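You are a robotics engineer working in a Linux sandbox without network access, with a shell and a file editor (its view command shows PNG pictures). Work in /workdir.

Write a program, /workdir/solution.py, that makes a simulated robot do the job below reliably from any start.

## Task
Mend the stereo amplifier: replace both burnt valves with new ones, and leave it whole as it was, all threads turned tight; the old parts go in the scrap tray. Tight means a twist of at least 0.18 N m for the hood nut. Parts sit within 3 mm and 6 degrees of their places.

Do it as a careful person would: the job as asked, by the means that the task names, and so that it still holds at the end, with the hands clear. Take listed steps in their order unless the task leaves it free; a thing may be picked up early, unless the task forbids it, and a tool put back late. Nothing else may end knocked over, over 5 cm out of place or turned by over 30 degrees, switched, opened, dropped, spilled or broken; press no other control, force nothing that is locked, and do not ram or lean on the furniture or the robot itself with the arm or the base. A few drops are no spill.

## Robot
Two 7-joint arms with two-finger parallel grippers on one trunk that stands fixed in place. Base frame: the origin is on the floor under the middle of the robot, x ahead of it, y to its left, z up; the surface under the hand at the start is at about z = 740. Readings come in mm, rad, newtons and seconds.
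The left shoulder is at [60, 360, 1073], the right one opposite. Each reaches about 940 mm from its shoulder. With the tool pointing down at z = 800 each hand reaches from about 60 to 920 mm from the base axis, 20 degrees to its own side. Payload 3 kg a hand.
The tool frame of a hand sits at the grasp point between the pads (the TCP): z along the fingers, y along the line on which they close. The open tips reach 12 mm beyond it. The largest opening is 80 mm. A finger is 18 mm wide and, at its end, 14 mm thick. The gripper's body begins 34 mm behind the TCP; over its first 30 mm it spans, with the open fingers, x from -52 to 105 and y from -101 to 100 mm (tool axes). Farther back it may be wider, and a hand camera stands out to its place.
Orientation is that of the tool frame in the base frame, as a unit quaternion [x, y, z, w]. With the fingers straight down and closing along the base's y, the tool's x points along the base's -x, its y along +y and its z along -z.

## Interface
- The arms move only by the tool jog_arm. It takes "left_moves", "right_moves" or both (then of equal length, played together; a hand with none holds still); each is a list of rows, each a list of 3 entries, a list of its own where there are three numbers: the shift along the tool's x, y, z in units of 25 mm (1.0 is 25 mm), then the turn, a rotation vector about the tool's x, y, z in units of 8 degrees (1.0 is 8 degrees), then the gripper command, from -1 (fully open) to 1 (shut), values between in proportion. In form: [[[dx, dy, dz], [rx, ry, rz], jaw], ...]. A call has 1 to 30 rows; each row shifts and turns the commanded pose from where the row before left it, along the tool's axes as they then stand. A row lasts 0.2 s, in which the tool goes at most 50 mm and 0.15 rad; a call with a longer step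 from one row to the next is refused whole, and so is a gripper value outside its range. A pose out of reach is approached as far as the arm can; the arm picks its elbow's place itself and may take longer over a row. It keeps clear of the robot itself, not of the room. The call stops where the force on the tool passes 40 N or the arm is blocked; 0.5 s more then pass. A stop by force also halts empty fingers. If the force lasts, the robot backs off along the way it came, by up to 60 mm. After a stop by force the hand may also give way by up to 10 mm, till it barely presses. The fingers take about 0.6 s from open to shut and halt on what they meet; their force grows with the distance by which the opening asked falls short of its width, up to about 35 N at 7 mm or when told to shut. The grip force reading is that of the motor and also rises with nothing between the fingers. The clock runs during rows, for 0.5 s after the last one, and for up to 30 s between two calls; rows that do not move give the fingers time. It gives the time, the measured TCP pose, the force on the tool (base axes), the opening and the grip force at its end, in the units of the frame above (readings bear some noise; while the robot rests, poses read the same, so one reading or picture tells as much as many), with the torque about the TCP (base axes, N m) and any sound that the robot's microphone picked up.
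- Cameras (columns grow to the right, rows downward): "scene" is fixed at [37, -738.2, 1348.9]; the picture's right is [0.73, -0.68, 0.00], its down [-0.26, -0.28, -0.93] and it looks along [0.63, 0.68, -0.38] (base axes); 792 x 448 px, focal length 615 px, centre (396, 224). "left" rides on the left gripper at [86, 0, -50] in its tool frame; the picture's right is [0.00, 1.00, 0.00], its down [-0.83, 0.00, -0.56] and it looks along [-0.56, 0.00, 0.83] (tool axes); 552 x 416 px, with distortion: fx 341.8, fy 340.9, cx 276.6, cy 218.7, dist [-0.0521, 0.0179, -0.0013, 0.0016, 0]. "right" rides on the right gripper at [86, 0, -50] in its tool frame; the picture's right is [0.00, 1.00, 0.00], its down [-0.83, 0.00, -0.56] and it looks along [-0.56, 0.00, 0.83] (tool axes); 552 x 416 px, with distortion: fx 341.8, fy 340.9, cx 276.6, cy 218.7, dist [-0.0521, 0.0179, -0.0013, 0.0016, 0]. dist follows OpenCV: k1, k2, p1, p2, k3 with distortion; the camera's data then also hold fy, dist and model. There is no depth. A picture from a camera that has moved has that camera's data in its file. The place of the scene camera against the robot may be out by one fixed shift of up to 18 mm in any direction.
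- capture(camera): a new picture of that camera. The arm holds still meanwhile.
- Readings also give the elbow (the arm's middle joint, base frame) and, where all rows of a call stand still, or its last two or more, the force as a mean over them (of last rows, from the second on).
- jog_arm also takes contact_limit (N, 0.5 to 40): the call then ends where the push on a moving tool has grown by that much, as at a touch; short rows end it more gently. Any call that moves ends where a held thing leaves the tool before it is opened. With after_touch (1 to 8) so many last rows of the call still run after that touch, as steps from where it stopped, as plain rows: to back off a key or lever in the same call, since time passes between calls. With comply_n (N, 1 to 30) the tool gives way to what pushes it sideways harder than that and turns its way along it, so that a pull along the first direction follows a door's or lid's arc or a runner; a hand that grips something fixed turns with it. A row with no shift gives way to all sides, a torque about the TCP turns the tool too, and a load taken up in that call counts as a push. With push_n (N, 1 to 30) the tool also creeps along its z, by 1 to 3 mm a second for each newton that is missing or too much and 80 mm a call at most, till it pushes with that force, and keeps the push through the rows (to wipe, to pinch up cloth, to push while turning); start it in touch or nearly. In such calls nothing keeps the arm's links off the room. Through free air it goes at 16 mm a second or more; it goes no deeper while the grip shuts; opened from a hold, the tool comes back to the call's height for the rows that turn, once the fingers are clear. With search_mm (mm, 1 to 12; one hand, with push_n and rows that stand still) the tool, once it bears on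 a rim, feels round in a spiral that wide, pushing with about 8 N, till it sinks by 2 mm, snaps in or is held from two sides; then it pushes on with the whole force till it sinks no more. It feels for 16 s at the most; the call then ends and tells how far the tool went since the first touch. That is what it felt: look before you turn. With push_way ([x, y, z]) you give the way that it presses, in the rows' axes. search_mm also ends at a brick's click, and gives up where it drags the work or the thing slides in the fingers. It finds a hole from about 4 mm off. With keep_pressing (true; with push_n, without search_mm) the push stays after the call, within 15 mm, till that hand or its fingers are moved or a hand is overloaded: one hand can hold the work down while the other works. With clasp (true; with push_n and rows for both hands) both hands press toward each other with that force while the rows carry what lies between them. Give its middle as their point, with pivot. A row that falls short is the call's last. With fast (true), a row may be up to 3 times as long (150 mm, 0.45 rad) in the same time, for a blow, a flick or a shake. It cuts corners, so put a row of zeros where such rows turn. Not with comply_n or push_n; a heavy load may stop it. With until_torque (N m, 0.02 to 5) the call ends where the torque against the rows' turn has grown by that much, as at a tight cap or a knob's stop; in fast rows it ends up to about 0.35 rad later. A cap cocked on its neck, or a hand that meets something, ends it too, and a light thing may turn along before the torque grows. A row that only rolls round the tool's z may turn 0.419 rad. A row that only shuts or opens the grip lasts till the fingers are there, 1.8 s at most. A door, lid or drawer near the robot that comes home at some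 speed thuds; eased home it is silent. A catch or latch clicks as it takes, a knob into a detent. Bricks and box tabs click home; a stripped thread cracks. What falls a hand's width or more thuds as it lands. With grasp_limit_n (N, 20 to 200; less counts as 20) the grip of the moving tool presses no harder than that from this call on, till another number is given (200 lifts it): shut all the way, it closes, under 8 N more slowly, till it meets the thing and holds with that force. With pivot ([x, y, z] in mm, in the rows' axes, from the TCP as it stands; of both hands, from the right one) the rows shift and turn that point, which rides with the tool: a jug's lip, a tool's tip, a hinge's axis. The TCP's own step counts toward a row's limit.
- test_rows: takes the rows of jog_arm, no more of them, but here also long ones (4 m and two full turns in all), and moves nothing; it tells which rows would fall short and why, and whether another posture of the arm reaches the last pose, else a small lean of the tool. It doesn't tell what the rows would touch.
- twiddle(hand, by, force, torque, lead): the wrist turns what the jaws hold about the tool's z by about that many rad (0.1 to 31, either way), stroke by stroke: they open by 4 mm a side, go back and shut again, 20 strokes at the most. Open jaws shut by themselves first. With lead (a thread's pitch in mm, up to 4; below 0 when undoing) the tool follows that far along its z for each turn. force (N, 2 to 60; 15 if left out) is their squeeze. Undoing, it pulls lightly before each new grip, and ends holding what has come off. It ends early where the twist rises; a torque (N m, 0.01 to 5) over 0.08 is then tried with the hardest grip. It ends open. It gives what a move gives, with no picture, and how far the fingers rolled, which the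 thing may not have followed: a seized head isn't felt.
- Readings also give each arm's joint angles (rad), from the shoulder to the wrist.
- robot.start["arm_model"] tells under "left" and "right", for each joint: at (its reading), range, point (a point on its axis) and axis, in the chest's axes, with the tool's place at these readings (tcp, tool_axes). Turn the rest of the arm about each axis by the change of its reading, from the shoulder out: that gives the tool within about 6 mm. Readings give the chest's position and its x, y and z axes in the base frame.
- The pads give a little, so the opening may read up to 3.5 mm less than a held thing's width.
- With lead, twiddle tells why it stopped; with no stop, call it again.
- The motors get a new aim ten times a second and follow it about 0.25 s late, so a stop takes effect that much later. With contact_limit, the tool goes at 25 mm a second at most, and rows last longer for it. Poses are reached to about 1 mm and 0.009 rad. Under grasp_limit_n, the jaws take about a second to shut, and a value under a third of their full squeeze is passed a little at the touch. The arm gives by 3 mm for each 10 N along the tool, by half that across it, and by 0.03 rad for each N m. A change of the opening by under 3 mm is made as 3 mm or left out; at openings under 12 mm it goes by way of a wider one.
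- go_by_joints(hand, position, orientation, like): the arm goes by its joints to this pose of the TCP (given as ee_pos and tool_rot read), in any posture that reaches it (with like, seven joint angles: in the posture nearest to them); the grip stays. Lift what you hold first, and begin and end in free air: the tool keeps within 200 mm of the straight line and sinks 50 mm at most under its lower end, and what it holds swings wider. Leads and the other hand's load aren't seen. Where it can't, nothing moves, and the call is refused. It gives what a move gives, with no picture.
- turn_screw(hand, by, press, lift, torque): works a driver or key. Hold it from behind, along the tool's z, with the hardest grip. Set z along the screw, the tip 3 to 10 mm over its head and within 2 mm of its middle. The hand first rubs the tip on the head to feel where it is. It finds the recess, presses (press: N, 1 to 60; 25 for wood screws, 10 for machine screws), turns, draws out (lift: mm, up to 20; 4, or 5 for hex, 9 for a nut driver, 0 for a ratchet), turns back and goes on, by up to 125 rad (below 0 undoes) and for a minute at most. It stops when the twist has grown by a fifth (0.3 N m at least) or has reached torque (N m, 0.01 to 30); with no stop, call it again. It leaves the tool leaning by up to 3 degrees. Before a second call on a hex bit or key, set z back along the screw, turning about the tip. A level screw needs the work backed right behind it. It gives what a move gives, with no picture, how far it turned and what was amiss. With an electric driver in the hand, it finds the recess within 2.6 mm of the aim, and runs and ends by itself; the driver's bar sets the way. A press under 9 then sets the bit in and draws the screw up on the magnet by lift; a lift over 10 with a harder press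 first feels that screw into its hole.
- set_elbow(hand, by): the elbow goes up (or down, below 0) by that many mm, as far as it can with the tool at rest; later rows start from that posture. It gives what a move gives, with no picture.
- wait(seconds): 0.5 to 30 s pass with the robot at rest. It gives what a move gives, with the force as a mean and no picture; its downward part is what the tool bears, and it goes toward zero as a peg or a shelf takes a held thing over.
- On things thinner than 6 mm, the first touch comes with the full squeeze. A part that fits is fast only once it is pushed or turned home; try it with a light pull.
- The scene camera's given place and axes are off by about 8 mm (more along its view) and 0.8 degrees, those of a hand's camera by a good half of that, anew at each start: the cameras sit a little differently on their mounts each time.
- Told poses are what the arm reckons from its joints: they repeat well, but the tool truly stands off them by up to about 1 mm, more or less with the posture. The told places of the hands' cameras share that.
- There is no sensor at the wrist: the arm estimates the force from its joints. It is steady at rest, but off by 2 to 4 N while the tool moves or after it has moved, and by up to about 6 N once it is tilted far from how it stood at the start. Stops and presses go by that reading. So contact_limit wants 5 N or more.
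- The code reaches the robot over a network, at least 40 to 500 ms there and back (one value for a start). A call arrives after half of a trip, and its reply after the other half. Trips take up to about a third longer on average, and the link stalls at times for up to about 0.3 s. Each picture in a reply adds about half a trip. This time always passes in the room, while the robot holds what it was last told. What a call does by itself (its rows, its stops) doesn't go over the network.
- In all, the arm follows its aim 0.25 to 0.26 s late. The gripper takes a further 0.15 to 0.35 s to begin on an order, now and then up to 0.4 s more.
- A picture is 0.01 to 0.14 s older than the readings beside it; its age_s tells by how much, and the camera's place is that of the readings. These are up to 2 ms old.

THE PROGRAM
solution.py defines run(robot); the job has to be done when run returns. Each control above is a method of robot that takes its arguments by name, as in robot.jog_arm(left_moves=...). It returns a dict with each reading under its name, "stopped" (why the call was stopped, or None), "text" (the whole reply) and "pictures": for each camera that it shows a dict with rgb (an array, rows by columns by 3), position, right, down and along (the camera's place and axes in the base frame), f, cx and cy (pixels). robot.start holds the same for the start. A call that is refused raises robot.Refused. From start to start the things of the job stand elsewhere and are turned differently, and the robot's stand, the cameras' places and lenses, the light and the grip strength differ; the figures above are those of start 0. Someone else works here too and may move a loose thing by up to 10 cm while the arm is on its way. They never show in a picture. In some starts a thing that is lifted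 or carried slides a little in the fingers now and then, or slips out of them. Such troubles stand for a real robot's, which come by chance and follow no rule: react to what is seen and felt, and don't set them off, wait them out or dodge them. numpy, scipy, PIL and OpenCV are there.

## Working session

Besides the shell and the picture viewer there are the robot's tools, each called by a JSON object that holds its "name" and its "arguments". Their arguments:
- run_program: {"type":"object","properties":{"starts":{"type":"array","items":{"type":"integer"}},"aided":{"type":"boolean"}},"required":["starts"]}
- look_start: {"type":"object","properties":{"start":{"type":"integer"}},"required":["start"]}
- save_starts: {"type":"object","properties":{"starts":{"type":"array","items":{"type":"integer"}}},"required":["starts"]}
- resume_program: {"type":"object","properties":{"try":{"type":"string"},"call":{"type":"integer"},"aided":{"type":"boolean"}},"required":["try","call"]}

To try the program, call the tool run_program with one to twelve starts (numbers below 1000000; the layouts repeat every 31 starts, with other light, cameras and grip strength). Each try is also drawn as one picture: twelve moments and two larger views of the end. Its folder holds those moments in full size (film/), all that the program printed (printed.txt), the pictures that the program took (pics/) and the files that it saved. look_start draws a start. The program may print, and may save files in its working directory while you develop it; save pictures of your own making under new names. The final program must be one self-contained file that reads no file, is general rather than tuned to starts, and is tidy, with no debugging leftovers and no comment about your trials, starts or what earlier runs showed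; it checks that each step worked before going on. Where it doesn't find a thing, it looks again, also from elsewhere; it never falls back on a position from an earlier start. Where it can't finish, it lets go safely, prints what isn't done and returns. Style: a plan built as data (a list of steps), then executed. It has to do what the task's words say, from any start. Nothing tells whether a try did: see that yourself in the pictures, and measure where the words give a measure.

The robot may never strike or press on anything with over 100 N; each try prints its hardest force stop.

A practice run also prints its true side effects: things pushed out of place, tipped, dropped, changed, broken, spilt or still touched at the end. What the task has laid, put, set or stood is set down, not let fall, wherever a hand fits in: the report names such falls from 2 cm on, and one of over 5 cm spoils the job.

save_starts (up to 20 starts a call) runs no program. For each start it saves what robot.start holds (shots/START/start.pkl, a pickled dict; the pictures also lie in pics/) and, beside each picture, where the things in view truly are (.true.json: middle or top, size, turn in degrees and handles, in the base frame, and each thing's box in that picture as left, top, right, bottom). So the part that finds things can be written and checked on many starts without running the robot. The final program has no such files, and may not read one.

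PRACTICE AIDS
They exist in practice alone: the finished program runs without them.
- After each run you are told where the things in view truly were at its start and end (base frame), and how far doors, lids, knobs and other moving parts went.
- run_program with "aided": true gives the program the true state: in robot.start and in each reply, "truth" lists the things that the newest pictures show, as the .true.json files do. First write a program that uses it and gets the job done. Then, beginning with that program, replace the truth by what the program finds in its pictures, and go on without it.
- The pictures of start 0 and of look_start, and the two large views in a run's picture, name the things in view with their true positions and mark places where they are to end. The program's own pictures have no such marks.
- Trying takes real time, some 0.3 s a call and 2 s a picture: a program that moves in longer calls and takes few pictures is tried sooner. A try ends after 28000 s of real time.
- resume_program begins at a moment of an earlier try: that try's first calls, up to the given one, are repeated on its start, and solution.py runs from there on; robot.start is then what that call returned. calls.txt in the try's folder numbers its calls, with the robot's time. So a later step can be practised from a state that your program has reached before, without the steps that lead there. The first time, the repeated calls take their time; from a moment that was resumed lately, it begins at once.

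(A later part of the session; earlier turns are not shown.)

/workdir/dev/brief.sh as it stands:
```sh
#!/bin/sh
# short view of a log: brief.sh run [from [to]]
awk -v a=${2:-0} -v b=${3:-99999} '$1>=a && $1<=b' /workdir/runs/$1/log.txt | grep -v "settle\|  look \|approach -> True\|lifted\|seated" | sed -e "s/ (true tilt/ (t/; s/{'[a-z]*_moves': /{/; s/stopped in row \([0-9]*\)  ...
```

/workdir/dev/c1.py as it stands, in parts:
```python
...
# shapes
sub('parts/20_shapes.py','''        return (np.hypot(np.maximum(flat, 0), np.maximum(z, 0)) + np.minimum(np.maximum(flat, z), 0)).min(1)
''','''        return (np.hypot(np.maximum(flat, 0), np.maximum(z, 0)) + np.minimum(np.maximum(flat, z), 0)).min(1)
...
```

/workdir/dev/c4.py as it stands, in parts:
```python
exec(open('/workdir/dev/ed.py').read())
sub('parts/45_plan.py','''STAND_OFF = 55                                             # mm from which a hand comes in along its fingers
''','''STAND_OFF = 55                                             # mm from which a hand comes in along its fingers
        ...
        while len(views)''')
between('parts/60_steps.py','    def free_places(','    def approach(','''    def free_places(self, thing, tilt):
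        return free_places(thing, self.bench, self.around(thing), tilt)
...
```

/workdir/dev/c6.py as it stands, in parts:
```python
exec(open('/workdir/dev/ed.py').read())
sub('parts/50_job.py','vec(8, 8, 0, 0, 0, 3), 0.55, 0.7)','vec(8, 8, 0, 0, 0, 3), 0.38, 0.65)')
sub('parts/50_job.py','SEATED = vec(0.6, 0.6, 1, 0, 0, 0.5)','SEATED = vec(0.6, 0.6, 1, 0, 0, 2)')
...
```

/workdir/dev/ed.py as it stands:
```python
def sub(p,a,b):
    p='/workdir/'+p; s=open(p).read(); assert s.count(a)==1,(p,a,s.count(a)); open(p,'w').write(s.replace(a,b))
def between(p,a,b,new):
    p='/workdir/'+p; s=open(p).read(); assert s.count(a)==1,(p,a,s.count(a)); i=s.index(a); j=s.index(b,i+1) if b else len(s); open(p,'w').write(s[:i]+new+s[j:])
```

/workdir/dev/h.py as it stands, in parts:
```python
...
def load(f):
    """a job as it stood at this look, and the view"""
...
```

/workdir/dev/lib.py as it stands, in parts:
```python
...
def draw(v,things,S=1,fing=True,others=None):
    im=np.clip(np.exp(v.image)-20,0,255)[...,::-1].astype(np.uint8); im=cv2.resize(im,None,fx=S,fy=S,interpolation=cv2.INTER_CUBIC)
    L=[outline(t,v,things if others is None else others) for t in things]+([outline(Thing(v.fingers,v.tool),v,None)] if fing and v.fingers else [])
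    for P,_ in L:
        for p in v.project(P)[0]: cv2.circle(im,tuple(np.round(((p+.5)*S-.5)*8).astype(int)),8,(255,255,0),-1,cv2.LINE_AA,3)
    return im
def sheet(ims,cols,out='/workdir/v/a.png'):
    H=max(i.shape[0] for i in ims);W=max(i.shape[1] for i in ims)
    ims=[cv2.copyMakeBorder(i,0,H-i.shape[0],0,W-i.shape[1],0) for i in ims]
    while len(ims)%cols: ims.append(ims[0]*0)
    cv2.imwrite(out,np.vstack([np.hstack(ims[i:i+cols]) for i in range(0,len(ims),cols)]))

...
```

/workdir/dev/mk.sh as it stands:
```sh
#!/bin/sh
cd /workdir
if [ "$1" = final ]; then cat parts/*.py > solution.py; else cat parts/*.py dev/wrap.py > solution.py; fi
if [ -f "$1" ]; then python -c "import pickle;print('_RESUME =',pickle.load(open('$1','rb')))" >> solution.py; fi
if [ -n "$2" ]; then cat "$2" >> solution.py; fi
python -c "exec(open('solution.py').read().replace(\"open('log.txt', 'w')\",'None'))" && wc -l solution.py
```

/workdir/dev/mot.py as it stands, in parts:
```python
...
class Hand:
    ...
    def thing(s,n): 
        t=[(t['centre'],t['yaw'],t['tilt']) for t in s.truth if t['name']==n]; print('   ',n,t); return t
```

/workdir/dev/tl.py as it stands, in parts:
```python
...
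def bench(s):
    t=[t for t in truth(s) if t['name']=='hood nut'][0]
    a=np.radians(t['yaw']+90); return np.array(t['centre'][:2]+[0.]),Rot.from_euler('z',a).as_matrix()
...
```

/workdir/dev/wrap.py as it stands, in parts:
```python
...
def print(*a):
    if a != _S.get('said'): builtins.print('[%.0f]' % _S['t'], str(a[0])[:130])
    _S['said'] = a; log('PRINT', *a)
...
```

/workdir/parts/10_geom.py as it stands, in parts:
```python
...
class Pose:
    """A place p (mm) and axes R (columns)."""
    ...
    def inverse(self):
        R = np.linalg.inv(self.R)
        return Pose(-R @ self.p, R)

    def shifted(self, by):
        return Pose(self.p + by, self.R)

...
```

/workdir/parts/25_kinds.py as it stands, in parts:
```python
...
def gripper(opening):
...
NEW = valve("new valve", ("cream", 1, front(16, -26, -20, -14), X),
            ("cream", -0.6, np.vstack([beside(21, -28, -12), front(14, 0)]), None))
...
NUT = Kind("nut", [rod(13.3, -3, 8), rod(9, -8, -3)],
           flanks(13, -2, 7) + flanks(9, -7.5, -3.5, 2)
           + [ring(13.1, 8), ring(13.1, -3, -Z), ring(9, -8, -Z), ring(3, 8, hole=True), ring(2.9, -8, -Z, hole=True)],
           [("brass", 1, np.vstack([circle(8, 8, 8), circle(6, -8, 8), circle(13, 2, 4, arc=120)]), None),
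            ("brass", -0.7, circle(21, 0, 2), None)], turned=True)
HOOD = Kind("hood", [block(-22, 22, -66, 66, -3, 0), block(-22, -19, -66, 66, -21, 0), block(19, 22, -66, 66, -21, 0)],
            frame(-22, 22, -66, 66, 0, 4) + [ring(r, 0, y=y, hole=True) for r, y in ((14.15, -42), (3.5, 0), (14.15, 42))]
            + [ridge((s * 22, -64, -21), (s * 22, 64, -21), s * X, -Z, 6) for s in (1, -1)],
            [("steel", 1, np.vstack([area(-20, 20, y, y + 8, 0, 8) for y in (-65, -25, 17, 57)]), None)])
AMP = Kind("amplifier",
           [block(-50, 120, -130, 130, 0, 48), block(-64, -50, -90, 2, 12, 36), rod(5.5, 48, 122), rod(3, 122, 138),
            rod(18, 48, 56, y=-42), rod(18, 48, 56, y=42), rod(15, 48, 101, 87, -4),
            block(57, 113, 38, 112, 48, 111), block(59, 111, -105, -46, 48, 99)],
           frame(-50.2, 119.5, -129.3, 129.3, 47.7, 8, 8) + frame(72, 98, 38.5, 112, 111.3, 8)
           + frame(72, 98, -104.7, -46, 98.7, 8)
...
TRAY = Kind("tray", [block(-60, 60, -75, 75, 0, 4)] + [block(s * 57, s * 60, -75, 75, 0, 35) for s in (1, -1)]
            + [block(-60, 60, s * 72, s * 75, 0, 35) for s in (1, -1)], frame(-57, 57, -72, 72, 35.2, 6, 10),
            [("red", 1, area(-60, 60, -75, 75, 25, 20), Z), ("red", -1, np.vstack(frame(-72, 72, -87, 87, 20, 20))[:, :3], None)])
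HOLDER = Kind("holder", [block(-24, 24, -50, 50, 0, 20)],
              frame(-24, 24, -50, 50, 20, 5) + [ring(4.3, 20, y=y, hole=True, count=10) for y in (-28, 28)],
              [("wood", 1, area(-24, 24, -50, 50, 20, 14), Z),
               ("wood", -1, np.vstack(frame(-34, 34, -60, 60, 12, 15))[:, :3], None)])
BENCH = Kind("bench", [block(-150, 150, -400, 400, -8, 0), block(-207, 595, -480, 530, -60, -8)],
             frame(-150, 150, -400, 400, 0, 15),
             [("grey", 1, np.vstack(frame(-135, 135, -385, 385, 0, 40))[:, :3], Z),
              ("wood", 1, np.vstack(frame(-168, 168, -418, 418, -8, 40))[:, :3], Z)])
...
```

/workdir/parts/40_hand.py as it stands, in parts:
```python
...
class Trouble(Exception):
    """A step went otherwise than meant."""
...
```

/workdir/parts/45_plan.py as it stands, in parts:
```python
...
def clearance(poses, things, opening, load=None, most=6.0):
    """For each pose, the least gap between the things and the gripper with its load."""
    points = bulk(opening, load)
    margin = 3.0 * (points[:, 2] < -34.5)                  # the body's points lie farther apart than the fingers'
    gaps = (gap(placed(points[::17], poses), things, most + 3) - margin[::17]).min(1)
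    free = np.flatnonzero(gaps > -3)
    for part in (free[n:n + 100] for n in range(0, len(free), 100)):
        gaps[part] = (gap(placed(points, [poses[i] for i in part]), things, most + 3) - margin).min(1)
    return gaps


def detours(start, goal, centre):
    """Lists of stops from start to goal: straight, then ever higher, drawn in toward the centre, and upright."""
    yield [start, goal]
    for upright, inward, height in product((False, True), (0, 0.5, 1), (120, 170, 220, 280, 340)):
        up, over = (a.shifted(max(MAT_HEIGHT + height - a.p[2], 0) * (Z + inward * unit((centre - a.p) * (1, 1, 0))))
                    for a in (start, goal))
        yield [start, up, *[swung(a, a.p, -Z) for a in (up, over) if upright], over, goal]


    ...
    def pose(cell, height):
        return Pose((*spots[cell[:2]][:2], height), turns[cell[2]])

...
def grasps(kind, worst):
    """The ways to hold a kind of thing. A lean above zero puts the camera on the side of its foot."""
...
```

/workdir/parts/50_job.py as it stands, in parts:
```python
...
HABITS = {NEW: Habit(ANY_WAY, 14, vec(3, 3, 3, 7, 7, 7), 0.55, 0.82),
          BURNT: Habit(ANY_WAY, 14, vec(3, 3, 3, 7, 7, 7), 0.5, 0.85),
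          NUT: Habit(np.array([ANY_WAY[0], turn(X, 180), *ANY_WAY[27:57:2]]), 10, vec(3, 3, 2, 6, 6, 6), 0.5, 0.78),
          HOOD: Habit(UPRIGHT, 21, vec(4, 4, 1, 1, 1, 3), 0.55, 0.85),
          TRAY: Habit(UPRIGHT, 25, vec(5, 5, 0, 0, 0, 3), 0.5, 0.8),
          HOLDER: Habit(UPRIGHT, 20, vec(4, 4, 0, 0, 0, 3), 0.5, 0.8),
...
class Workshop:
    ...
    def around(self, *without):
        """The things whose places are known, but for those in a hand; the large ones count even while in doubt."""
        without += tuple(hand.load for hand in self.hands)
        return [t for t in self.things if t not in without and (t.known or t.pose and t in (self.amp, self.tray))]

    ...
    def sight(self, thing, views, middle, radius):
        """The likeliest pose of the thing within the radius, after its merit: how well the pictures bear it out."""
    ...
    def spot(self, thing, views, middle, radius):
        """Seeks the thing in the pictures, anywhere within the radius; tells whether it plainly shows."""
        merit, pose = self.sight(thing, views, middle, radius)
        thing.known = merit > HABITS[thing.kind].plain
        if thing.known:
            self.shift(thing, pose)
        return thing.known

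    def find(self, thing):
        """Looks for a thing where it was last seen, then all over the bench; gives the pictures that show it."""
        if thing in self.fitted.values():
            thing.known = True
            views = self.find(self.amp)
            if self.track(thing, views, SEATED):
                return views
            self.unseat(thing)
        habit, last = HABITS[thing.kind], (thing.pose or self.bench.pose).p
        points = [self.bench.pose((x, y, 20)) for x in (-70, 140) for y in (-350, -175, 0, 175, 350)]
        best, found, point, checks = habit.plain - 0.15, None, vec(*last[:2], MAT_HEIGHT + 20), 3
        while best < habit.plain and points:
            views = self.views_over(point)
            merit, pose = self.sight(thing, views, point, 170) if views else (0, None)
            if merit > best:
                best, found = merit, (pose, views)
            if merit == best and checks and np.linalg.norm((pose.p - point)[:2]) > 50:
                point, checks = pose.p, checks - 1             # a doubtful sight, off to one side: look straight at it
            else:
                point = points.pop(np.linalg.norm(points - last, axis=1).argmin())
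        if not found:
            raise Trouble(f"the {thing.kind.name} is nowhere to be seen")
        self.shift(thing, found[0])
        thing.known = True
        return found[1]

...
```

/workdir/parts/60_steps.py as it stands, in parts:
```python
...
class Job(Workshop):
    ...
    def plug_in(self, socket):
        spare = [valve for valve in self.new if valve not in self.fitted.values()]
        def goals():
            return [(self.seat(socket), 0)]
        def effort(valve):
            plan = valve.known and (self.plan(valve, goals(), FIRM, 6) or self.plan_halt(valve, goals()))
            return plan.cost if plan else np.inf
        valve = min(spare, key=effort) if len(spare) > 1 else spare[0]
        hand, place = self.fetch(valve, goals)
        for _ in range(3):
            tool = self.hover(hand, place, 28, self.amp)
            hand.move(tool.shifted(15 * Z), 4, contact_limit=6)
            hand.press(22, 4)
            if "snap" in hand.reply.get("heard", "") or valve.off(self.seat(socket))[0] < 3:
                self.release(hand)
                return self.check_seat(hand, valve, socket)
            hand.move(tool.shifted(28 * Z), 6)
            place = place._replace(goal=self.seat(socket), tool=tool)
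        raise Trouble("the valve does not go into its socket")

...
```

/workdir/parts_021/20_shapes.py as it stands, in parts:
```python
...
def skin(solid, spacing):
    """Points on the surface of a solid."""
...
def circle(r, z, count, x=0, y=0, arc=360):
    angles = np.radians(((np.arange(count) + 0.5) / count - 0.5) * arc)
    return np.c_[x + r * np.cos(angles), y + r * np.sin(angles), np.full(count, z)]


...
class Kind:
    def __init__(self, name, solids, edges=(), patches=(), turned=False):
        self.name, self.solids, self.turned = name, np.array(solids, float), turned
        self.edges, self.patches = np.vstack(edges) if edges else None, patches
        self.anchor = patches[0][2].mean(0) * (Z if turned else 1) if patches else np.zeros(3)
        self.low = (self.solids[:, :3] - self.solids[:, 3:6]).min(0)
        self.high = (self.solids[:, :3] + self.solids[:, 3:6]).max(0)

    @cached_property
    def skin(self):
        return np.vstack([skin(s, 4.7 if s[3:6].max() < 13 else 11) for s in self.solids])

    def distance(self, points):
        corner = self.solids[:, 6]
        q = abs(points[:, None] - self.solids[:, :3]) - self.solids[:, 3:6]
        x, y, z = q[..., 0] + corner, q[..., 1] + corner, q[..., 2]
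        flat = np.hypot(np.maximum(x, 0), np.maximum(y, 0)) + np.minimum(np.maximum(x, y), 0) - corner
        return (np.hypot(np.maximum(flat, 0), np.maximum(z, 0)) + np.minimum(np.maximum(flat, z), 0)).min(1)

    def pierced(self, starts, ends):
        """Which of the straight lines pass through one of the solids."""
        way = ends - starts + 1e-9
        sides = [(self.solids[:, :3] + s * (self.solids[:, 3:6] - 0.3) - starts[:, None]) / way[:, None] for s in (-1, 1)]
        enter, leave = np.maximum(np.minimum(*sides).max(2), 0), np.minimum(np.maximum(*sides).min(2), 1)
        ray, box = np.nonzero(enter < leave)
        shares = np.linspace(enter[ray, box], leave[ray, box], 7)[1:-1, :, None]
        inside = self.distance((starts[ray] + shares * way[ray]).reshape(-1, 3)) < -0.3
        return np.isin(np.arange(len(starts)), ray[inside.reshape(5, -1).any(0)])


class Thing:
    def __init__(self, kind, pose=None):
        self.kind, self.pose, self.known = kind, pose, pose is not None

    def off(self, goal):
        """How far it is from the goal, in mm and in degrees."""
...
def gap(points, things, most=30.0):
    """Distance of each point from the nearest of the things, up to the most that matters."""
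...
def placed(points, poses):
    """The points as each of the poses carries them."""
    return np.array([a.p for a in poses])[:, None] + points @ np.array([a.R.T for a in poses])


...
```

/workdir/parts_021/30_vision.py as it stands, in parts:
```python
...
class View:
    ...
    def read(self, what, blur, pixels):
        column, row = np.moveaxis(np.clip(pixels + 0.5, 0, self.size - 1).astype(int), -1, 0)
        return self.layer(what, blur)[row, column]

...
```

```bash
cd /workdir && ls runs/025_start17 | head -80 | tr '\n' ' '; echo; grep -n "STEP" runs/025_start17/log.txt | cut -c1-120; echo; W=260 dev/brief.sh 025_start17 | tail -70 | head -50
```

```text
a004.jpg a005.jpg a009.jpg a010.jpg a011.jpg a012.jpg a013.jpg a014.jpg a015.jpg a016.jpg a017.jpg a018.jpg a019.jpg a020.jpg a021.jpg a022.jpg a023.jpg a024.jpg a025.jpg a026.jpg a027.jpg a028.jpg a029.jpg a030.jpg a031.jpg a032.jpg a033.jpg a034.jpg a035.jpg a036.jpg a037.jpg a038.jpg a039.jpg a040.jpg a041.jpg a042.jpg a043.jpg a044.jpg a045.jpg a046.jpg a047.jpg a048.jpg a049.jpg a050.jpg calls.txt film film.png log.txt pics printed.txt solution.py start.pkl state046.pkl state095.pkl state120.pkl state151.pkl state184.pkl state303.pkl state353.pkl v001.pkl v002.pkl v003.pkl v004.pkl v005.pkl v006.pkl v007.pkl v008.pkl v009.pkl v010.pkl v011.pkl v012.pkl v013.pkl v014.pkl v015.pkl v016.pkl v017.pkl v018.pkl v019.pkl v020.pkl v021.pkl 
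1:   0.0 STEP find the amplifier #0
9:  26.1 STEP look over the left end of the mat #15
33:  37.9 STEP look over the right end of the mat #23
49:  79.5 STEP find the scrap tray and the new valves #46
50:  79.5 STEP unscrew the hood nut and set it aside #46
101: 434.8 STEP take off the hood and set it aside #95
125: 476.0 STEP put the right burnt valve in the scrap tray #120
159: 529.4 STEP put the left burnt valve in the scrap tray #151
194: 591.3 STEP plug a new valve into the right socket #184
324: 824.1 STEP plug a new valve into the left socket #303
382: 907.2 STEP put the hood back on #353
707:1463.5 STEP let go and take the hands clear #739

 956.8 sight 0.62 hood [632. 100.6 747.9] tilt 6.9 yaw -0.1 ERR [-54. -95.4 -52.1] (t 40 yaw -77.0)
 967.8 sight 0.51 hood [872. 56.3 758.6] tilt 1.9 yaw 0.0 ERR [ 186. -139.7 -41.4] (t 40 yaw -77.0)
 973.4 test_rows left hand would fall short: row 5, 6, 7, 8 (row 5: joint 1 at its end (1 is at the shoulder); short by 4.0 mm and 0.017 rad; another posture of the arm reaches the last pose)
 973.4 test_rows left hand would fall short: row 5, 6, 7, 8 (row 5: joint 1 at its end (1 is at the shoulder); short by 4.0 mm and 0.017 rad; another posture of the arm reaches the last pose)
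 973.4 test_rows left hand would fall short: row 5, 6, 7, 8 (row 5: joint 1 at its end (1 is at the shoulder); short by 4.0 mm and 0.017 rad; another posture of the arm reaches the last pose)
 973.4 test_rows left hand would fall short: row 5, 6, 7, 8 (row 5: joint 1 at its end (1 is at the shoulder); short by 4.0 mm and 0.017 rad; another posture of the arm reaches the last pose)
 973.4 test_rows left hand would fall short: row 8, 9, 10, 11 (row 8: joint 1 at its end (1 is at the shoulder); short by 12.0 mm and 0.105 rad; another posture of the arm reaches the last pose)
 973.4 test_rows left hand would fall short: row 9, 10, 11, 12, 13 (row 9: joint 1 at its end (1 is at the shoulder); short by 15.0 mm and 0.122 rad; another posture of the arm reaches the last pose)
 973.4 test_rows left hand would fall short: row 5, 6, 7, 8 (row 5: joint 1 at its end (1 is at the shoulder); short by 4.0 mm and 0.017 rad; another posture of the arm reaches the last pose)
 973.4 test_rows left hand would fall short: row 5, 6, 7, 8 (row 5: joint 1 at its end (1 is at the shoulder); short by 4.0 mm and 0.017 rad; another posture of the arm reaches the last pose)
 973.4 test_rows left hand would fall short: row 5, 6, 7, 8 (row 5: joint 1 at its end (1 is at the shoulder); short by 4.0 mm and 0.017 rad; another posture of the arm reaches the last pose)
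 973.4 test_rows left hand would fall short: row 10, 11, 13, 14 (row 10: joint 1 at its end (1 is at the shoulder); short by 15.0 mm and 0.122 rad; another posture of the arm reaches the last pose)
 973.4 test_rows left hand would fall short: row 14, 16, 17, 18, 19, 20 (row 14: joint 1 at its end (1 is at the shoulder); short by 13.0 mm and 0.122 rad; another posture of the arm reaches the last pose)
 973.4 test_rows left hand would fall short: row 5, 6, 7, 8 (row 5: joint 1 at its end (1 is at the shoulder); short by 4.0 mm and 0.017 rad; another posture of the arm reaches the last pose)
 973.4 test_rows left hand would fall short: row 5, 6, 7, 8 (row 5: joint 1 at its end (1 is at the shoulder); short by 4.0 mm and 0.017 rad; another posture of the arm reaches the last pose)
 973.4 test_rows left hand would fall short: row 5, 6, 7, 8 (row 5: joint 1 at its end (1 is at the shoulder); short by 4.0 mm and 0.017 rad; another posture of the arm reaches the last pose)
 973.4 test_rows left hand would fall short: row 12, 14, 15, 16 (row 12: joint 1 at its end (1 is at the shoulder); short by 6.0 mm and 0.052 rad; another posture of the arm reaches the last pose)
 973.4 test_rows left hand would fall short: row 19, 20, 21, 22 (row 19: joint 1 at its end (1 is at the shoulder); short by 7.0 mm and 0.0 rad; another posture of the arm reaches the last pose)
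 973.4 test_rows left hand would fall short: row 6, 7, 8, 9, 10, 11, 12, 13 (row 6: joint 1 at its end (1 is at the shoulder); short by 9.0 mm and 0.052 rad; another posture of the arm reaches the last pose)
 973.4 test_rows left hand would fall short: row 11, 12, 13, 14, 15, 16 (row 11: joint 1 at its end (1 is at the shoulder); short by 6.0 mm and 0.052 rad; another posture of the arm reaches the last pose)
 973.4 test_rows left hand would fall short: row 11, 12, 13, 14 (row 11: joint 1 at its end (1 is at the shoulder); short by 15.0 mm and 0.122 rad; another posture of the arm reaches the last pose)
 973.4 test_rows left hand would fall short: row 24, 25, 26 (row 24: joint 1 at its end (1 is at the shoulder); short by 27.0 mm and 0.0 rad; another posture of the arm reaches the last pose)
 973.4 NO WAY left [806.8 129.1 977.8] [ 0.2 -0.2 -1. ] [786.3 11.2 977.9] [ 0.2 0.1 -1. ] joints [ 2.7 -1.2 -1.8 1.3 -1.1 1.2 0. ] model [ 0.2 0.7 0.1 1.3 0.1 0.9 -0.5] [ 0.5 0.9 0. 1.1 -0.2 1.1 0.9] [ True True] [0. 0.1] {}
 973.4 POSTURE left [806.8 129.1 977.8] [786.3 11.2 977.9] [ 2.7 -1.2 -1.8 1.3 -1.1 1.2 0. ]
 982.0 #424 go_by_joints {'hand': 'left', 'position': [np.float64(744.4194884485742), np.float64(54.19492057778602), np.float64(1048.0000000917175)], 'like': [np.float64(0.4206176831079982), np.float64(0.5631898076675003), np.float64(0.05111826038437532), np.f
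 984.9 sight 0.55 hood [879.1 96.9 747.4] tilt 1.6 yaw -1.0 ERR [193.1 -99.1 -52.6] (t 40 yaw -77.0)
 997.9 sight 0.44 hood [668.9 326.2 750.7] tilt 1.4 yaw -0.1 ERR [-17.1 130.2 -49.3] (t 40 yaw -77.0)
1015.7 sight 0.58 hood [ 640. -166. 757.1] tilt 3.2 yaw 1.3 ERR [ -46. -362. -42.9] (t 40 yaw -77.0)
1032.5 sight 0.47 hood [879.5 370.7 752.1] tilt 1.8 yaw 0.0 ERR [193.5 174.7 -47.9] (t 40 yaw -77.0)
1049.3 sight 0.61 hood [ 716.9 -125.2 765.9] tilt 5.8 yaw 86.5 ERR [ 30.9 -321.2 -34.1] (t 40 yaw -77.0)
1060.2 sight 0.52 hood [ 740.4 -129.3 763.7] tilt 3.9 yaw 90.2 ERR [ 54.4 -325.3 -36.3] (t 40 yaw -77.0)
1060.2 PRINT While trying to put the hood back on: the hood is nowhere to be seen.
1063.3 FIND hood [690.1 159.6 904.5] tilt 0.5 yaw 14.1 ERR [ 4.1 -36.4 104.5] (t 40 yaw -77.0)
1078.0 sight 0.45 hood [669.5 317.9 748.6] tilt 2.1 yaw 0.2 ERR [-16.5 121.9 -51.4] (t 40 yaw -77.0)
1088.9 sight 0.52 hood [672.8 269.3 759.9] tilt 5.1 yaw 2.1 ERR [-13.2 73.3 -40.1] (t 40 yaw -77.0)
1100.2 sight 0.48 hood [720.4 221.3 757.4] tilt 3.7 yaw 52.6 ERR [ 34.4 25.3 -42.6] (t 40 yaw -77.0)
1111.2 sight 0.41 hood [760.8 217.5 755.5] tilt 2.1 yaw 88.5 ERR [ 74.8 21.5 -44.5] (t 40 yaw -77.0)
1121.3 sight 0.43 hood [847.5 217.1 757.8] tilt 1.6 yaw -0.9 ERR [161.5 21.1 -42.2] (t 40 yaw -77.0)
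1133.0 sight 0.55 hood [675.8 248. 755.7] tilt 3.0 yaw 8.6 ERR [-10.2 52. -44.3] (t 40 yaw -77.0)
1150.2 sight 0.58 hood [ 640.1 -165.5 756.7] tilt 3.5 yaw 1.8 ERR [ -45.9 -361.5 -43.3] (t 40 yaw -77.0)
1167.0 sight 0.47 hood [879.3 370.4 752.4] tilt 0.6 yaw 0.1 ERR [193.3 174.4 -47.6] (t 40 yaw -77.0)
1183.7 sight 0.53 hood [ 728.2 -122.6 763.3] tilt 4.3 yaw 90.1 ERR [ 42.2 -318.6 -36.7] (t 40 yaw -77.0)
1194.7 sight 0.53 hood [ 715.6 -130.6 766.1] tilt 1.0 yaw 90.3 ERR [ 29.6 -326.6 -33.9] (t 40 yaw -77.0)
1194.7 PRINT While trying to put the hood back on: the hood is nowhere to be seen.
1194.7 FIND hood [690.1 159.6 904.5] tilt 0.5 yaw 14.1 ERR [ 4.1 -36.4 104.5] (t 40 yaw -77.0)
1211.4 sight 0.43 hood [861.7 300.5 757.7] tilt 1.1 yaw 1.4 ERR [175.7 104.5 -42.3] (t 40 yaw -77.0)
1222.2 sight 0.52 hood [672.9 269.7 759.8] tilt 4.4 yaw 2.2 ERR [-13.1 73.7 -40.2] (t 40 yaw -77.0)
1233.3 sight 0.45 hood [720.8 222.6 756.6] tilt 2.2 yaw 50.6 ERR [ 34.8 26.6 -43.4] (t 40 yaw -77.0)
1244.3 sight 0.30 hood [843.9 117.9 755.7] tilt 0.3 yaw -0.3 ERR [157.9 -78.1 -44.3] (t 40 yaw -77.0)
1254.4 sight 0.42 hood [848.4 220. 757.9] tilt 2.4 yaw -1.3 ERR [162.4 24. -42.1] (t 40 yaw -77.0)
```

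```bash
cd /workdir && W=240 dev/brief.sh 025_start17 591 824 | grep -v test_rows | head -80
```

```text
 591.3 seen tray [ 728.2 -228.8 765.8] tilt 0.0 yaw 0.1 ERR [-0.8 -0.8 0.8] (t 0 yaw -90.0) moved 2.0 mm 0.1 deg
 591.3 sight 1.03 burnt valve [ 728.9 -206.7 767.8] tilt 92.0 dir 178 ERR [-1.1 -0.7 0.8] (t 92 yaw -82.0)
 591.3 seen burnt valve [ 728.9 -206.7 767.8] tilt 92.0 dir 178 ERR [-1.1 -0.7 0.8] (t 92 yaw -82.0) moved 3.2 mm 2.2 deg
 591.3 seen burnt valve [ 727. -264.8 768. ] tilt 92.0 dir 0 ERR [-1. -0.8 0. ] (t 92 yaw 85.0) moved 0.2 mm 0.2 deg
 591.3 STEP plug a new valve into the right socket #184
 591.3 approach left new valve [631.7 331.6 763.9] tilt 92.0 dir 92 ERR [ 2.7 -1.4 -0.1] (t 92 yaw 172.0) lean 45 cost 3.5 [-4.9 0. 34.9]
 611.6 seen new valve [628.9 330.6 764. ] tilt 92.0 dir 92 ERR [-0.1 -2.4 -0. ] (t 92 yaw 172.0) moved 3.0 mm 0.1 deg
 616.1 #193 jog_arm {10, 'contact_limit': 8} [627.3 366.7 767.3] F [ 1.8 -0.1 1.4] w 49.9 | None | 
 619.3 hover left [702.9 8.1 834. ] cost 5.6
 629.9 seen new valve [702.9 8.3 863.4] tilt 0.9 dir -129 ERR [-0.1 -0.7 1.4] (t 1 yaw 72.0) moved 1.1 mm 0.8 deg
 629.9 seen amplifier [732.2 51. 817.8] tilt 0.0 yaw -0.3 ERR [ 0.2 -1. 0.8] (t 0 yaw -90.0) moved 1.8 mm 0.2 deg
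 631.2 hover -> [ 1.1 1.2 -0.2] 0.8 deg
 632.5 #203 jog_arm {4, 'contact_limit': 6} [704.9 14.2 883.3] F [ 0.3 -2.7 -0.6] w 27.5 | None | 
 637.2 #204 jog_arm {5, 'push_n': 22, 'search_mm': 4} [705.5 15. 873. ] F [ 1.7 -2.9 2.5] w 27.4 | @5 it sank and bears again, or is held from two sides | 
 638.6 hover left [704. 9.1 834.8] cost 5.6
 640.9 seen new valve [704.5 9.3 861.9] tilt 0.2 dir -57 ERR [ 0.5 -0.7 0.9] (t 0 yaw 72.0) moved 0.3 mm 0.5 deg
 640.9 seen amplifier [732.2 50.8 817.7] tilt 0.0 yaw -0.3 ERR [ 0.2 -1.2 0.7] (t 0 yaw -90.0) moved 0.3 mm 0.0 deg
 642.2 hover -> [-0. -0.2 -0.2] 0.5 deg
 643.6 #212 jog_arm {4, 'contact_limit': 6} [705.2 15. 882. ] F [ 1.3 -2.9 2.2] w 27.4 | None | 
 648.6 #213 jog_arm {5, 'push_n': 22, 'search_mm': 4} [706.3 14.9 872.8] F [ 1. -1.5 3.7] w 27.4 | @5 it sank and bears again, or is held from two sides | 
 650.0 hover left [704. 8.9 834.7] cost 5.6
 652.3 seen new valve [704.2 9.2 862.2] tilt 0.3 dir -22 ERR [ 0.2 -0.8 1.2] (t 1 yaw 72.0) moved 0.2 mm 0.1 deg
 652.3 seen amplifier [732. 50.9 817.7] tilt 0.0 yaw -0.2 ERR [-0. -1.1 0.7] (t 0 yaw -90.0) moved 0.2 mm 0.1 deg
 653.7 hover -> [-0.1 0.1 0.1] 0.3 deg
 655.0 #221 jog_arm {4, 'contact_limit': 6} [705.4 14.9 882.1] F [ 2.9 -2.5 1. ] w 27.4 | None | 
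 672.4 #222 jog_arm {5, 'push_n': 22, 'search_mm': 4} [705.9 21.5 872. ] F [ 6.2 -1.5 8.5] w 27.4 | None | 
 674.0 PRINT While trying to plug a new valve into the right socket: the valve does not go into its socket.
 674.9 hover left [638. 371.7 762.9] cost 1.7
 682.1 seen new valve [639.4 371.6 805.3] tilt 90.3 dir -91 ERR [-0.6 -1.4 0.3] (t 89 yaw 154.0) moved 2.0 mm 2.2 deg
 683.4 hover -> [-0.2 0.8 0.5] 2.2 deg
 687.2 #232 jog_arm {12, 'contact_limit': 5} [637.9 339.9 768.3] F [ 1.1 -0.6 -2.5] w 27.4 | @11 TOUCH
 688.0 release new valve [638.3 372.1 765.1] tilt 92.1 dir -90 ERR [ 0.3 -0.9 0.1] (t 91 yaw -152.0) w 27.4
 692.1 seen new valve [635.4 371.5 764.3] tilt 92.0 dir -90 ERR [-0.6 -1.5 1.3] (t 92 yaw -170.0) moved 3.1 mm 0.2 deg
 692.1 approach left new valve [635.4 371.5 764.3] tilt 92.0 dir -90 ERR [-0.6 -1.5 1.3] (t 92 yaw -170.0) lean 45 cost 2.1 [-2.8 0. 32.8]
 703.7 seen new valve [635.6 371.4 764.4] tilt 92.0 dir -90 ERR [-0.4 -1.6 1.4] (t 92 yaw -170.0) moved 0.2 mm 0.3 deg
 708.2 #244 jog_arm {10, 'contact_limit': 8} [636.5 340.6 765.9] F [ 0.9 0.8 -2. ] w 50.4 | None | 
 711.4 FUSE 18
 711.4 hover left [703.8 9. 834.7] cost 4.8
 717.6 #249 jog_arm {24} [705.2 13.3 918. ] F [ 1.5 -3.1 0.6] w 39.8 | CHAOS: the held thing left the tool | 
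 717.6 PRINT While trying to plug a new valve into the right socket: the new valve slipped out of the fingers.
 717.6 FIND new valve [704.2 9.3 885.9] tilt 0.1 dir 29 ERR [ 53.2 110.3 107.9] (t 100 yaw -1.0)
 726.1 sight 1.11 new valve [643.5 -96. 763.7] tilt 92.0 dir -11 ERR [-0.5 -1. 0.7] (t 92 yaw 78.0)
 726.1 seen new valve [643.5 -96. 763.7] tilt 92.0 dir -11 ERR [-0.5 -1. 0.7] (t 92 yaw 78.0) 
 726.1 move_over new valve [643.5 -96. 763.7] tilt 92.0 dir -11 ERR [-0.5 -1. 0.7] (t 92 yaw 78.0)
 726.1 approach right new valve [643.5 -96. 763.7] tilt 92.0 dir -11 ERR [-0.5 -1. 0.7] (t 92 yaw 78.0) lean -105 cost 3.6 [ 9.7 0. -22.6]
 762.0 seen new valve [643.8 -96.2 764.5] tilt 92.0 dir -11 ERR [-0.2 -1.2 1.5] (t 92 yaw 78.0) moved 0.9 mm 0.0 deg
 766.7 #266 jog_arm {10, 'contact_limit': 8} [623.6 -90.3 774.5] F [-0.4 0.1 -2.2] w 45.7 | None | 
 769.9 hover right [ 831. -316.1 762.9] cost 8.1
 775.0 seen new valve [ 832.7 -315.4 806.5] tilt 89.9 dir -109 ERR [-0.3 -1.4 0.5] (t 92 yaw -21.0) moved 1.3 mm 1.9 deg
 776.2 hover -> [-0.5 -0.3 1.4] 2.0 deg
 780.1 #276 jog_arm {12, 'contact_limit': 5} [ 838.1 -293.2 775.3] F [-0.5 -0.7 0.7] w 30.4 | @12 TOUCH
 780.9 release new valve [ 831.9 -314.9 764.4] tilt 92.2 dir -110 ERR [-1.1 -1.9 0.4] (t 94 yaw -23.0) w 30.4
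 785.0 seen new valve [ 829.1 -313.1 764.1] tilt 92.0 dir -110 ERR [-0.9 -1.1 1.1] (t 92 yaw -22.0) moved 3.3 mm 0.1 deg
 785.0 move_over -> True
 785.0 approach right new valve [ 829.1 -313.1 764.1] tilt 92.0 dir -110 ERR [-0.9 -1.1 1.1] (t 92 yaw -22.0) lean 45 cost 0.9 [-2.8 0. 8.8]
 796.5 seen new valve [ 829.5 -312.8 764.4] tilt 92.0 dir -109 ERR [-0.5 -0.8 1.4] (t 92 yaw -22.0) moved 0.6 mm 1.2 deg
 801.0 #289 jog_arm {10, 'contact_limit': 8} [ 827.6 -320.6 766. ] F [-1. -4.7 1.6] w 41.6 | None | 
 804.3 hover right [703.8 9. 834.7] cost 1.2
 813.6 seen new valve [704.8 11. 861.2] tilt 0.8 dir 111 ERR [-1.2 0. 0.2] (t 1 yaw -89.0) moved 1.4 mm 0.4 deg
 813.6 seen amplifier [730.7 51.7 817.3] tilt 0.0 yaw 0.4 ERR [-1.3 -0.3 0.3] (t 0 yaw -90.0) moved 1.4 mm 0.5 deg
 815.0 hover -> [-0.1 -0.8 -0.4] 0.5 deg
 816.3 #298 jog_arm {4, 'contact_limit': 6} [705.4 6.8 857. ] F [ 0.7 -4.5 -0.8] w 27.7 | None | 
 820.2 #299 jog_arm {5, 'push_n': 22, 'search_mm': 4} [705.9 6. 842.1] F [-1.2 -5.8 2.6] w 27.7 | @5 it sank and bears again, or is held from two sides | snap 
 820.2 release new valve [703.2 9.3 834.2] tilt 1.0 dir -53 ERR [-0.8 -0.7 0.2] (t 1 yaw -89.0) w 27.7
```

```bash
cd /workdir && grep -n "look" runs/025_start17/log.txt | awk '$2>600 && $2<700 || $1 ~ /:/' | awk '{ if ($2>600 && $2<700) print }' | cut -c1-170; cat > dev/v1.py <<'EOF'
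exec(open('/workdir/dev/h.py').read())
J,v=load('/workdir/runs/025_start17/v029.pkl')
tool=v.tool
print(tool.p, tool.R)
for dz in (-22.6,-25,-28):
    T=tool.shifted(dz*Z)
    pts=gripper(27.4).skin
    P=T(pts)
    g=gap(P,[J.amp],30.)
    i=np.argsort(g)[:4]
    print(dz, g[i], pts[i], J.amp.pose.inverse()(P[i]))
    # post points vs gripper
    post=J.amp.pose(np.vstack([circle(3,z,8) for z in (130,138)]+[circle(5.5,122,8)]))
    print('  post', gap(post,[Thing(gripper(27.4),T)],30.).min(), T.inverse()(J.amp.pose((0,0,138))))
ims=[draw(v,[J.amp],1)]
J2,v2=load('/workdir/runs/025_start17/v030.pkl'); ims.append(draw(v2,[J.amp],1))
sheet(ims,2)
EOF
OMP_NUM_THREADS=1 python dev/v1.py
```

```text
196: 611.6   look 28 left #191 [623.1 405.9 805.2] axis [ 12 -73 -67] w 49.9 q [ 2.1 -0.8 -2.3  2.1  0.4  0.7  0.8]
205: 629.9   look 29 left #201 [703.8  12.8 897.4] axis [-18 -68 -71] w 27.5 q [ 2.6 -1.4 -1.9  1.5 -0.6  0.9 -1.3]
216: 640.9   look 30 left #210 [705.8  14.2 895.8] axis [-19 -69 -69] w 27.4 q [ 2.6 -1.4 -1.9  1.5 -0.6  0.9 -1.3]
227: 652.3   look 31 left #219 [705.7  14.2 896.1] axis [-20 -69 -69] w 27.4 q [ 2.6 -1.4 -1.9  1.5 -0.6  0.9 -1.3]
239: 682.1   look 32 left #229 [638.3 338.5 810.8] axis [  2  72 -69] w 27.4 q [ 2.6 -0.9 -2.2  1.9 -1.5  1.5 -0.5]
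247: 692.1   look 33 left #237 [637.4 298.4 806.3] axis [  1  74 -67] w 43.4 q [ 2.7 -1.  -2.2  1.8 -1.5  1.7 -0.4]
[703.77  12.82 897.37] [[ 0.18  0.97 -0.18]
 [ 0.68 -0.26 -0.68]
 [-0.71  0.   -0.71]]
-22.6 [2.9  3.35 6.58 6.81] [[ 21.    -5.32 -34.  ]
 [ 21.   -15.95 -34.  ]
 [ 10.5   -5.32 -34.  ]
 [ 10.5  -15.95 -34.  ]] [[  5.66   1.64 136.04]
 [ -4.61   4.36 136.02]
 [  3.75  -5.55 143.45]
 [ -6.53  -2.83 143.43]]
  post -1.353850279392553 [ 17.46 -10.37 -33.25]
-25 [2.9  3.35 4.79 5.11] [[ 21.    -5.32 -34.  ]
 [ 21.   -15.95 -34.  ]
 [ 10.5   -5.32 -34.  ]
 [ 10.5  -15.95 -34.  ]] [[  5.66   1.64 133.64]
 [ -4.61   4.36 133.62]
 [  3.75  -5.55 141.05]
 [ -6.53  -2.83 141.03]]
  post -3.0541548271322725 [ 15.76 -10.36 -34.95]
-28 [2.9  3.35 3.7  4.11] [[ 21.    -5.32 -34.  ]
 [ 21.   -15.95 -34.  ]
 [ 10.5   -5.32 -34.  ]
 [ 10.5  -15.95 -34.  ]] [[  5.66   1.64 130.64]
 [ -4.61   4.36 130.62]
 [  3.75  -5.55 138.05]
 [ -6.53  -2.83 138.03]]
  post -5.1795355118069395 [ 13.65 -10.36 -37.08]
```

View /workdir/v/a.png

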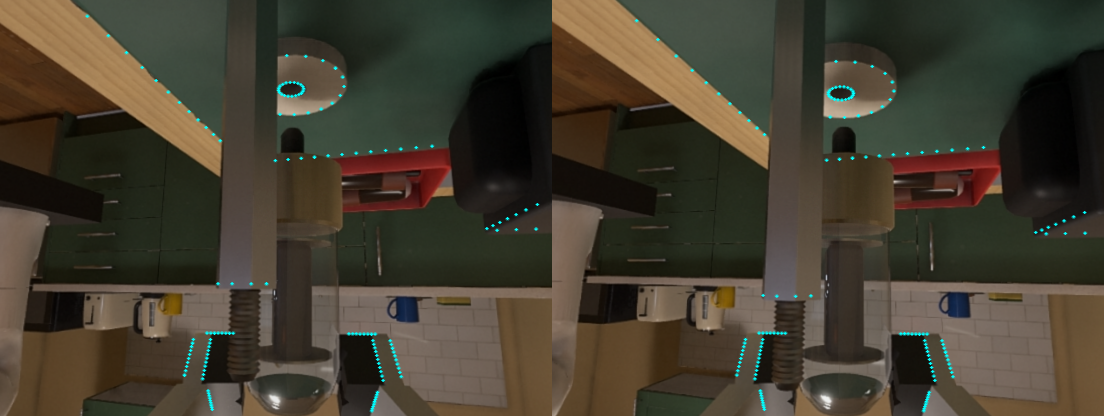

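```bash
cd /workdir && cat > /tmp/e.py <<'EOF'
exec(open('/workdir/dev/ed.py').read())
sub('parts/20_shapes.py','''    def distance(self, points):
''','''    @cached_property
    def spikes(self):
        """Points on top of the thin solids, which might pass between the points of another kind's skin."""
        thin = [skin(s, 6) for s in self.solids if s[3:5].min() < 6]
        return np.vstack([np.zeros((0, 3))] + [p[p[:, 2] > p[:, 2].max() - 1] for p in thin])

    def distance(self, points):
''')
sub('parts/20_shapes.py','''        self.kind, self.pose, self.known = kind, pose, pose is not None
''','''        self.kind, self.pose, self.known = kind, pose, pose is not None
        self.glimpse = 0, None                   # the merit and the pose of the best sight so far, however doubtful
''')
between('parts/45_plan.py','    free = np.flatnonzero(gaps > -3)','\n\ndef detours','''    free, spikes = np.flatnonzero(gaps > -3), np.vstack([t.pose(t.kind.spikes) for t in things] + [-100 * Z])
    for part in (free[n:n + 100] for n in range(0, len(free), 100)):
        some = [poses[i] for i in part]
        pricks = gap(placed(spikes, [a.inverse() for a in some]), [Thing(gripper(round(opening)), Pose())], most)
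        gaps[part] = np.minimum((gap(placed(points, some), things, most + 3) - margin).min(1), pricks.min(1))
    return gaps
''')
sub('parts/50_job.py','''        thing.known = merit > HABITS[thing.kind].plain
''','''        thing.known = merit > HABITS[thing.kind].plain
        thing.glimpse = max(thing.glimpse, (merit, pose), key=lambda sight: sight[0])
''')
sub('parts/50_job.py','(thing.pose or self.bench.pose).p','(thing.pose or thing.glimpse[1] or self.bench.pose).p')
sub('parts/60_steps.py','''        raise Trouble("the valve does not go into its socket")''','''        hand.snags.append(place.tool)
        raise Trouble("the valve does not go into its socket")''')
EOF
python /tmp/e.py; cat > dev/v1.py <<'EOF'
exec(open('/workdir/dev/h.py').read())
J,v=load('/workdir/runs/025_start17/v029.pkl')
tool=v.tool
for k in (AMP,TRAY,HOOD,NEW,NUT,HOLDER,BENCH): print(k.name,len(k.spikes),len(k.skin))
print(len(gripper(30).skin))
print(clearance([tool.shifted(dz*Z) for dz in (0,-15,-22.6,-28)],J.around(J.hand.load),27.4))
for k in (HOOD,NUT,NEW): print([len(grasps(k,r)) for r in range(3)])
EOF
OMP_NUM_THREADS=1 python dev/v1.py; cat dev/p4.py; cat dev/mock.py
```

```text
amplifier 13 1942
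tray 188 900
hood 92 286
new valve 9 224
nut 0 98
holder 0 162
bench 0 19376
2146
[ 6.    5.65 -1.08 -4.91]
[2, 26, 42]
[1, 1, 30]
[1, 79, 524]
exec(open('/workdir/dev/mock.py').read())
for s in eval(sys.argv[1]):
    J=mkjob(s); OUT=[]; STAT={'rows':0}; t=time.time()
    for side in(1,-1):
        n=len(J.views_over(J.bench.pose((0,260*side,10))))
        if n<2: OUT.append(f'survey {side} {n}')
    for step in PLAN[4:]:
        try: step[1](J,*step[2:])
        except Trouble as e: OUT.append(f'TROUBLE {step[0]}: {e}'); break
    print(s,STAT['rows'],'%.0fs'%(time.time()-t),*OUT,flush=True)
pickle.dump(PATHS,open('/workdir/v/paths%d.pkl'%s,'wb'))
__name__='x'
exec(open('/workdir/dev/p3.py').read())
class Refused(Exception): pass
Fake.Refused=Refused
def follow(self,poses,**o):
    if 'contact_limit' in o and self.load and len(poses)>8: poses=poses[:-1]
    if self.load and len(poses)>3 and not o and abs(poses[-1].p[:2]-poses[0].p[:2]).max()>50: OUT.append('z[%d] max %d mean %d'%(len(poses),max(a.p[2] for a in poses)-748,np.mean([a.p[2] for a in poses])-748)); PATHS.append((s,self.load.kind.name,[self.hold.tool.inverse().p@a.R.T+a.p for a in poses],J.amp.pose.p,J.amp.pose.R))
    self.parked=False; self.aim=self.pose=poses[-1]; self.joints=self.chain.solve(poses[-1:])[0][0]; STAT['rows']+=len(poses)
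    if 'contact_limit' in o and self.load and poses[-1].p[2]<poses[0].p[2] and self.load.kind is not NEW: pass
    self.width=self.opening if self.opening else {NUT:26,HOOD:44}.get(STAT['thing'].kind,28)
    if self.load: self.load.pose=self.pose@self.hold.tool.inverse()
    return ''
Hand.follow=follow; Hand.reaches=lambda s,p:True; Hand.look=lambda s:None
def tw(self,nut,by,**o):
    self.reply={'fingers rolled':0}; self.load=None
    return 'come off' if by<0 else 'torque asked'
Hand.twiddle=tw
def press(self,f,s): self.reply={'heard':'snap'}; self.follow([self.aim.shifted(-15*Z)])
Hand.press=press
def track(self,thing,views,spread,frame=None):
    if frame is None and thing.kind in(NEW,BURNT) and thing.pose.p[2]<790 and spread is RESTING and STAT.get('laid') is thing:
        thing.pose=swung(thing.pose,vec(*thing.pose.p[:2],768 if thing.kind is BURNT else 763.5),unit(thing.pose.axis*(1,1,0))); STAT['laid']=None
    elif frame is None and STAT.get('laid') is thing: thing.pose=thing.pose.shifted(1.5*Z); STAT['laid']=None
    return True
Job.track=track
def review(self,p):
    n=len(self.views_over(p))
    if n<2: OUT.append(f'review {n}')
    for t in self.burnt.values():
        if not t.known: t.known=track(self,t,None,RESTING)
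Job.review=review
def cal(self,h):
    if not h.calibrated:
        h.calibrated=True; n=len(self.views_of(h,self.amp.pose((0,0,90)),240,3))
        if n<3: OUT.append(f'cal {h.name} {n}')
Job.calibrate=cal
def cs(self,h,t,n): t.pose=self.seat(n); self.fitted[n]=t
Job.check_seat=cs
def cp(self,h,goal,things): OUT.append(f'POSTURE {h.name} {h.aim.p.round()} {goal.p.round()}'); h.aim=h.pose=Pose(vec(*goal.p[:2],1048),goal.R)
Job.change_posture=cp
_ap=Job.approach
def ap(self,h,t,pick):
    STAT['thing']=t; g=pick.grasp.tool; lean=np.degrees(np.arctan2(g.axis[0],-g.axis[2]))
    r=_ap(self,h,t,pick); OUT.append(f'{t.kind.name[:3]}:{h.name[0]}{lean:.0f}/{pick.cost:.1f}'+('' if r else '!')); return r
Job.approach=ap
_ld=Job.lay_down
def ld(self,h,place,base=None):
    STAT['laid']=h.load; OUT.append(f'>{self.amp.pose.inverse()(place.goal.p)[:2].round().astype(int).tolist()}{place.cost:.1f}'); _ld(self,h,place,base)
Job.lay_down=ld
PATHS=[]
_low=lowered
def lowered(hand,poses,points,things,b):
    t=time.time(); st=_low(hand,poses,points,things,b); t=time.time()-t
    r=hand.route(st,things); load=Thing(hand.load.kind,hand.hold.tool.inverse())
    if not r:
        q,room=hand.postures(st,things); OUT.append(f'NOROUTE room {room.min():.0f} at {room.argmin()}/{len(st)} dq {abs(np.diff(np.unwrap(q,axis=0),axis=0)).max(0)} wound {abs(q[:,6]-hand.chain.neutral).max()/hand.chain.play:.2f}')
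    else:
        c=clearance(r,things,hand.width,load,20.)
        if c[1:-2].min()<7: OUT.append(f'CLEAR {c.round()}')
    OUT.append('t%.1f'%t); return st
```

```bash
cd /workdir && export OMP_NUM_THREADS=1 && (python dev/p4.py '[17,0,18]' > /tmp/m1.txt 2>&1 & python dev/p4.py '[20,5,26]' > /tmp/m2.txt 2>&1; wait); cat /tmp/m1.txt /tmp/m2.txt | cut -c1-900; dev/mk.sh
```

```text
17 1110 54s nut:r0/0.1 >[-65, -176]1.8 t0.2 z[14] max 176 mean 122 hoo:l0/1.3 >[127, 368]3.8 t0.5 z[20] max 166 mean 95 bur:r45/0.5 >[21, -316]2.7 t0.4 z[18] max 136 mean 98 bur:r30/0.9 >[15, -244]4.0 t0.3 z[15] max 163 mean 123 new:l-90/0.4 >[-65, 176]4.2 t0.2 z[10] max 62 mean 62 new:r45/0.9 t0.3 z[18] max 157 mean 116 new:l-75/3.9 >[127, 224]6.4 t0.1 new:l45/1.4 t0.7 z[30] max 138 mean 84 hoo:l0/0.9 t0.6 z[21] max 166 mean 105 nut:l0/0.1 t0.2 z[12] max 170 mean 135
0 1103 60s nut:l0/0.1 >[-65, 192]1.7 t0.2 z[12] max 167 mean 120 hoo:l0/1.3 >[-65, 368]3.9 t0.6 z[22] max 166 mean 97 bur:r45/0.5 >[25, -269]2.8 t0.3 z[12] max 136 mean 102 bur:r30/0.9 >[-11, -290]5.1 t0.5 z[18] max 163 mean 120 new:l-90/0.9 >[-65, -160]8.1 t0.9 z[26] max 118 mean 88 new:r55/2.0 t0.2 z[16] max 138 mean 106 new:l90/1.8 >[79, 368]6.1 t0.2 z[7] max 63 mean 63 new:l45/2.1 t0.4 z[15] max 141 mean 102 hoo:l0/0.9 t0.7 z[23] max 166 mean 106 nut:l0/0.1 t0.2 z[13] max 170 mean 124
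18 1042 62s nut:r0/0.1 >[175, -176]0.9 t0.1 z[17] max 167 mean 105 hoo:r0/1.3 >[175, -320]3.3 t0.1 z[20] max 166 mean 101 bur:r45/0.8 >[24, -304]2.4 t0.5 z[19] max 135 mean 91 bur:r30/2.2 >[24, -256]4.1 t0.6 z[25] max 207 mean 133 new:r90/0.4 >[-65, 368]3.0 t0.1 new:r45/0.7 t0.8 z[33] max 190 mean 116 new:r-105/4.3 >[-65, 352]7.2 t0.3 z[14] max 71 mean 65 cal left 2 new:l45/0.8 NOROUTE room 0 at 14/17 dq [0.29 0.38 3.12 0.14 3.12 1.26 0.79] wound 0.18 t0.4 z[23] max 170 mean 157 hoo:r0/1.1 t0.1 z[20] max 166 mean 109 nut:r0/0.3 t0.0 z[17] max 170 mean 114
20 1162 72s nut:r0/0.2 >[-65, -176]1.8 t0.2 z[12] max 167 mean 118 hoo:l0/1.4 >[-65, 368]4.7 t0.6 z[21] max 166 mean 101 bur:r45/0.5 >[25, -269]2.8 t0.3 z[13] max 136 mean 100 bur:r30/1.0 >[61, -302]5.2 t0.5 z[18] max 163 mean 120 new:l-90/1.2 >[-65, 192]5.3 t0.1 z[7] max 63 mean 63 new:r45/1.0 t0.4 z[19] max 159 mean 116 new:l-90/6.5 >[-65, 224]9.8 t0.1 z[6] max 90 mean 80 new:l45/1.4 t0.6 z[26] max 141 mean 87 hoo:l0/0.9 t0.7 z[22] max 166 mean 106 nut:r0/0.1 t0.2 z[12] max 170 mean 132
5 1106 51s nut:r0/0.1 >[159, -192]0.7 t0.3 z[16] max 167 mean 106 hoo:r0/1.3 >[175, -336]3.1 t0.1 z[21] max 158 mean 98 bur:r45/0.6 >[24, -304]2.2 t0.5 z[18] max 136 mean 92 bur:l30/0.7 >[29, -244]3.2 t0.4 z[17] max 158 mean 120 new:l-105/0.8 >[-65, 192]4.5 t0.2 z[14] max 84 mean 65 new:r45/0.9 t0.3 z[15] max 135 mean 108 new:l90/0.4 >[-49, 368]2.8 t0.1 new:l45/1.0 t0.6 z[21] max 138 mean 91 hoo:r0/0.9 t0.1 z[20] max 158 mean 108 nut:r0/0.1 t0.3 z[16] max 170 mean 117
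26 1046 53s nut:l0/0.1 >[79, 368]1.9 t0.5 z[22] max 176 mean 96 hoo:l0/1.3 >[95, 256]6.2 t0.0 z[16] max 166 mean 118 bur:r45/0.5 >[25, -269]2.8 t0.2 z[12] max 136 mean 102 bur:r30/0.9 >[-11, -290]5.1 t0.5 z[18] max 163 mean 120 new:l90/2.7 >[-65, 176]7.2 t0.3 z[19] max 79 mean 67 new:r55/0.8 t0.4 z[19] max 130 mean 113 new:l55/2.0 t0.4 z[14] max 132 mean 95 hoo:l0/1.7 t0.0 z[17] max 166 mean 120 nut:l0/0.1 t0.5 z[21] max 170 mean 100
1766 solution.py
```

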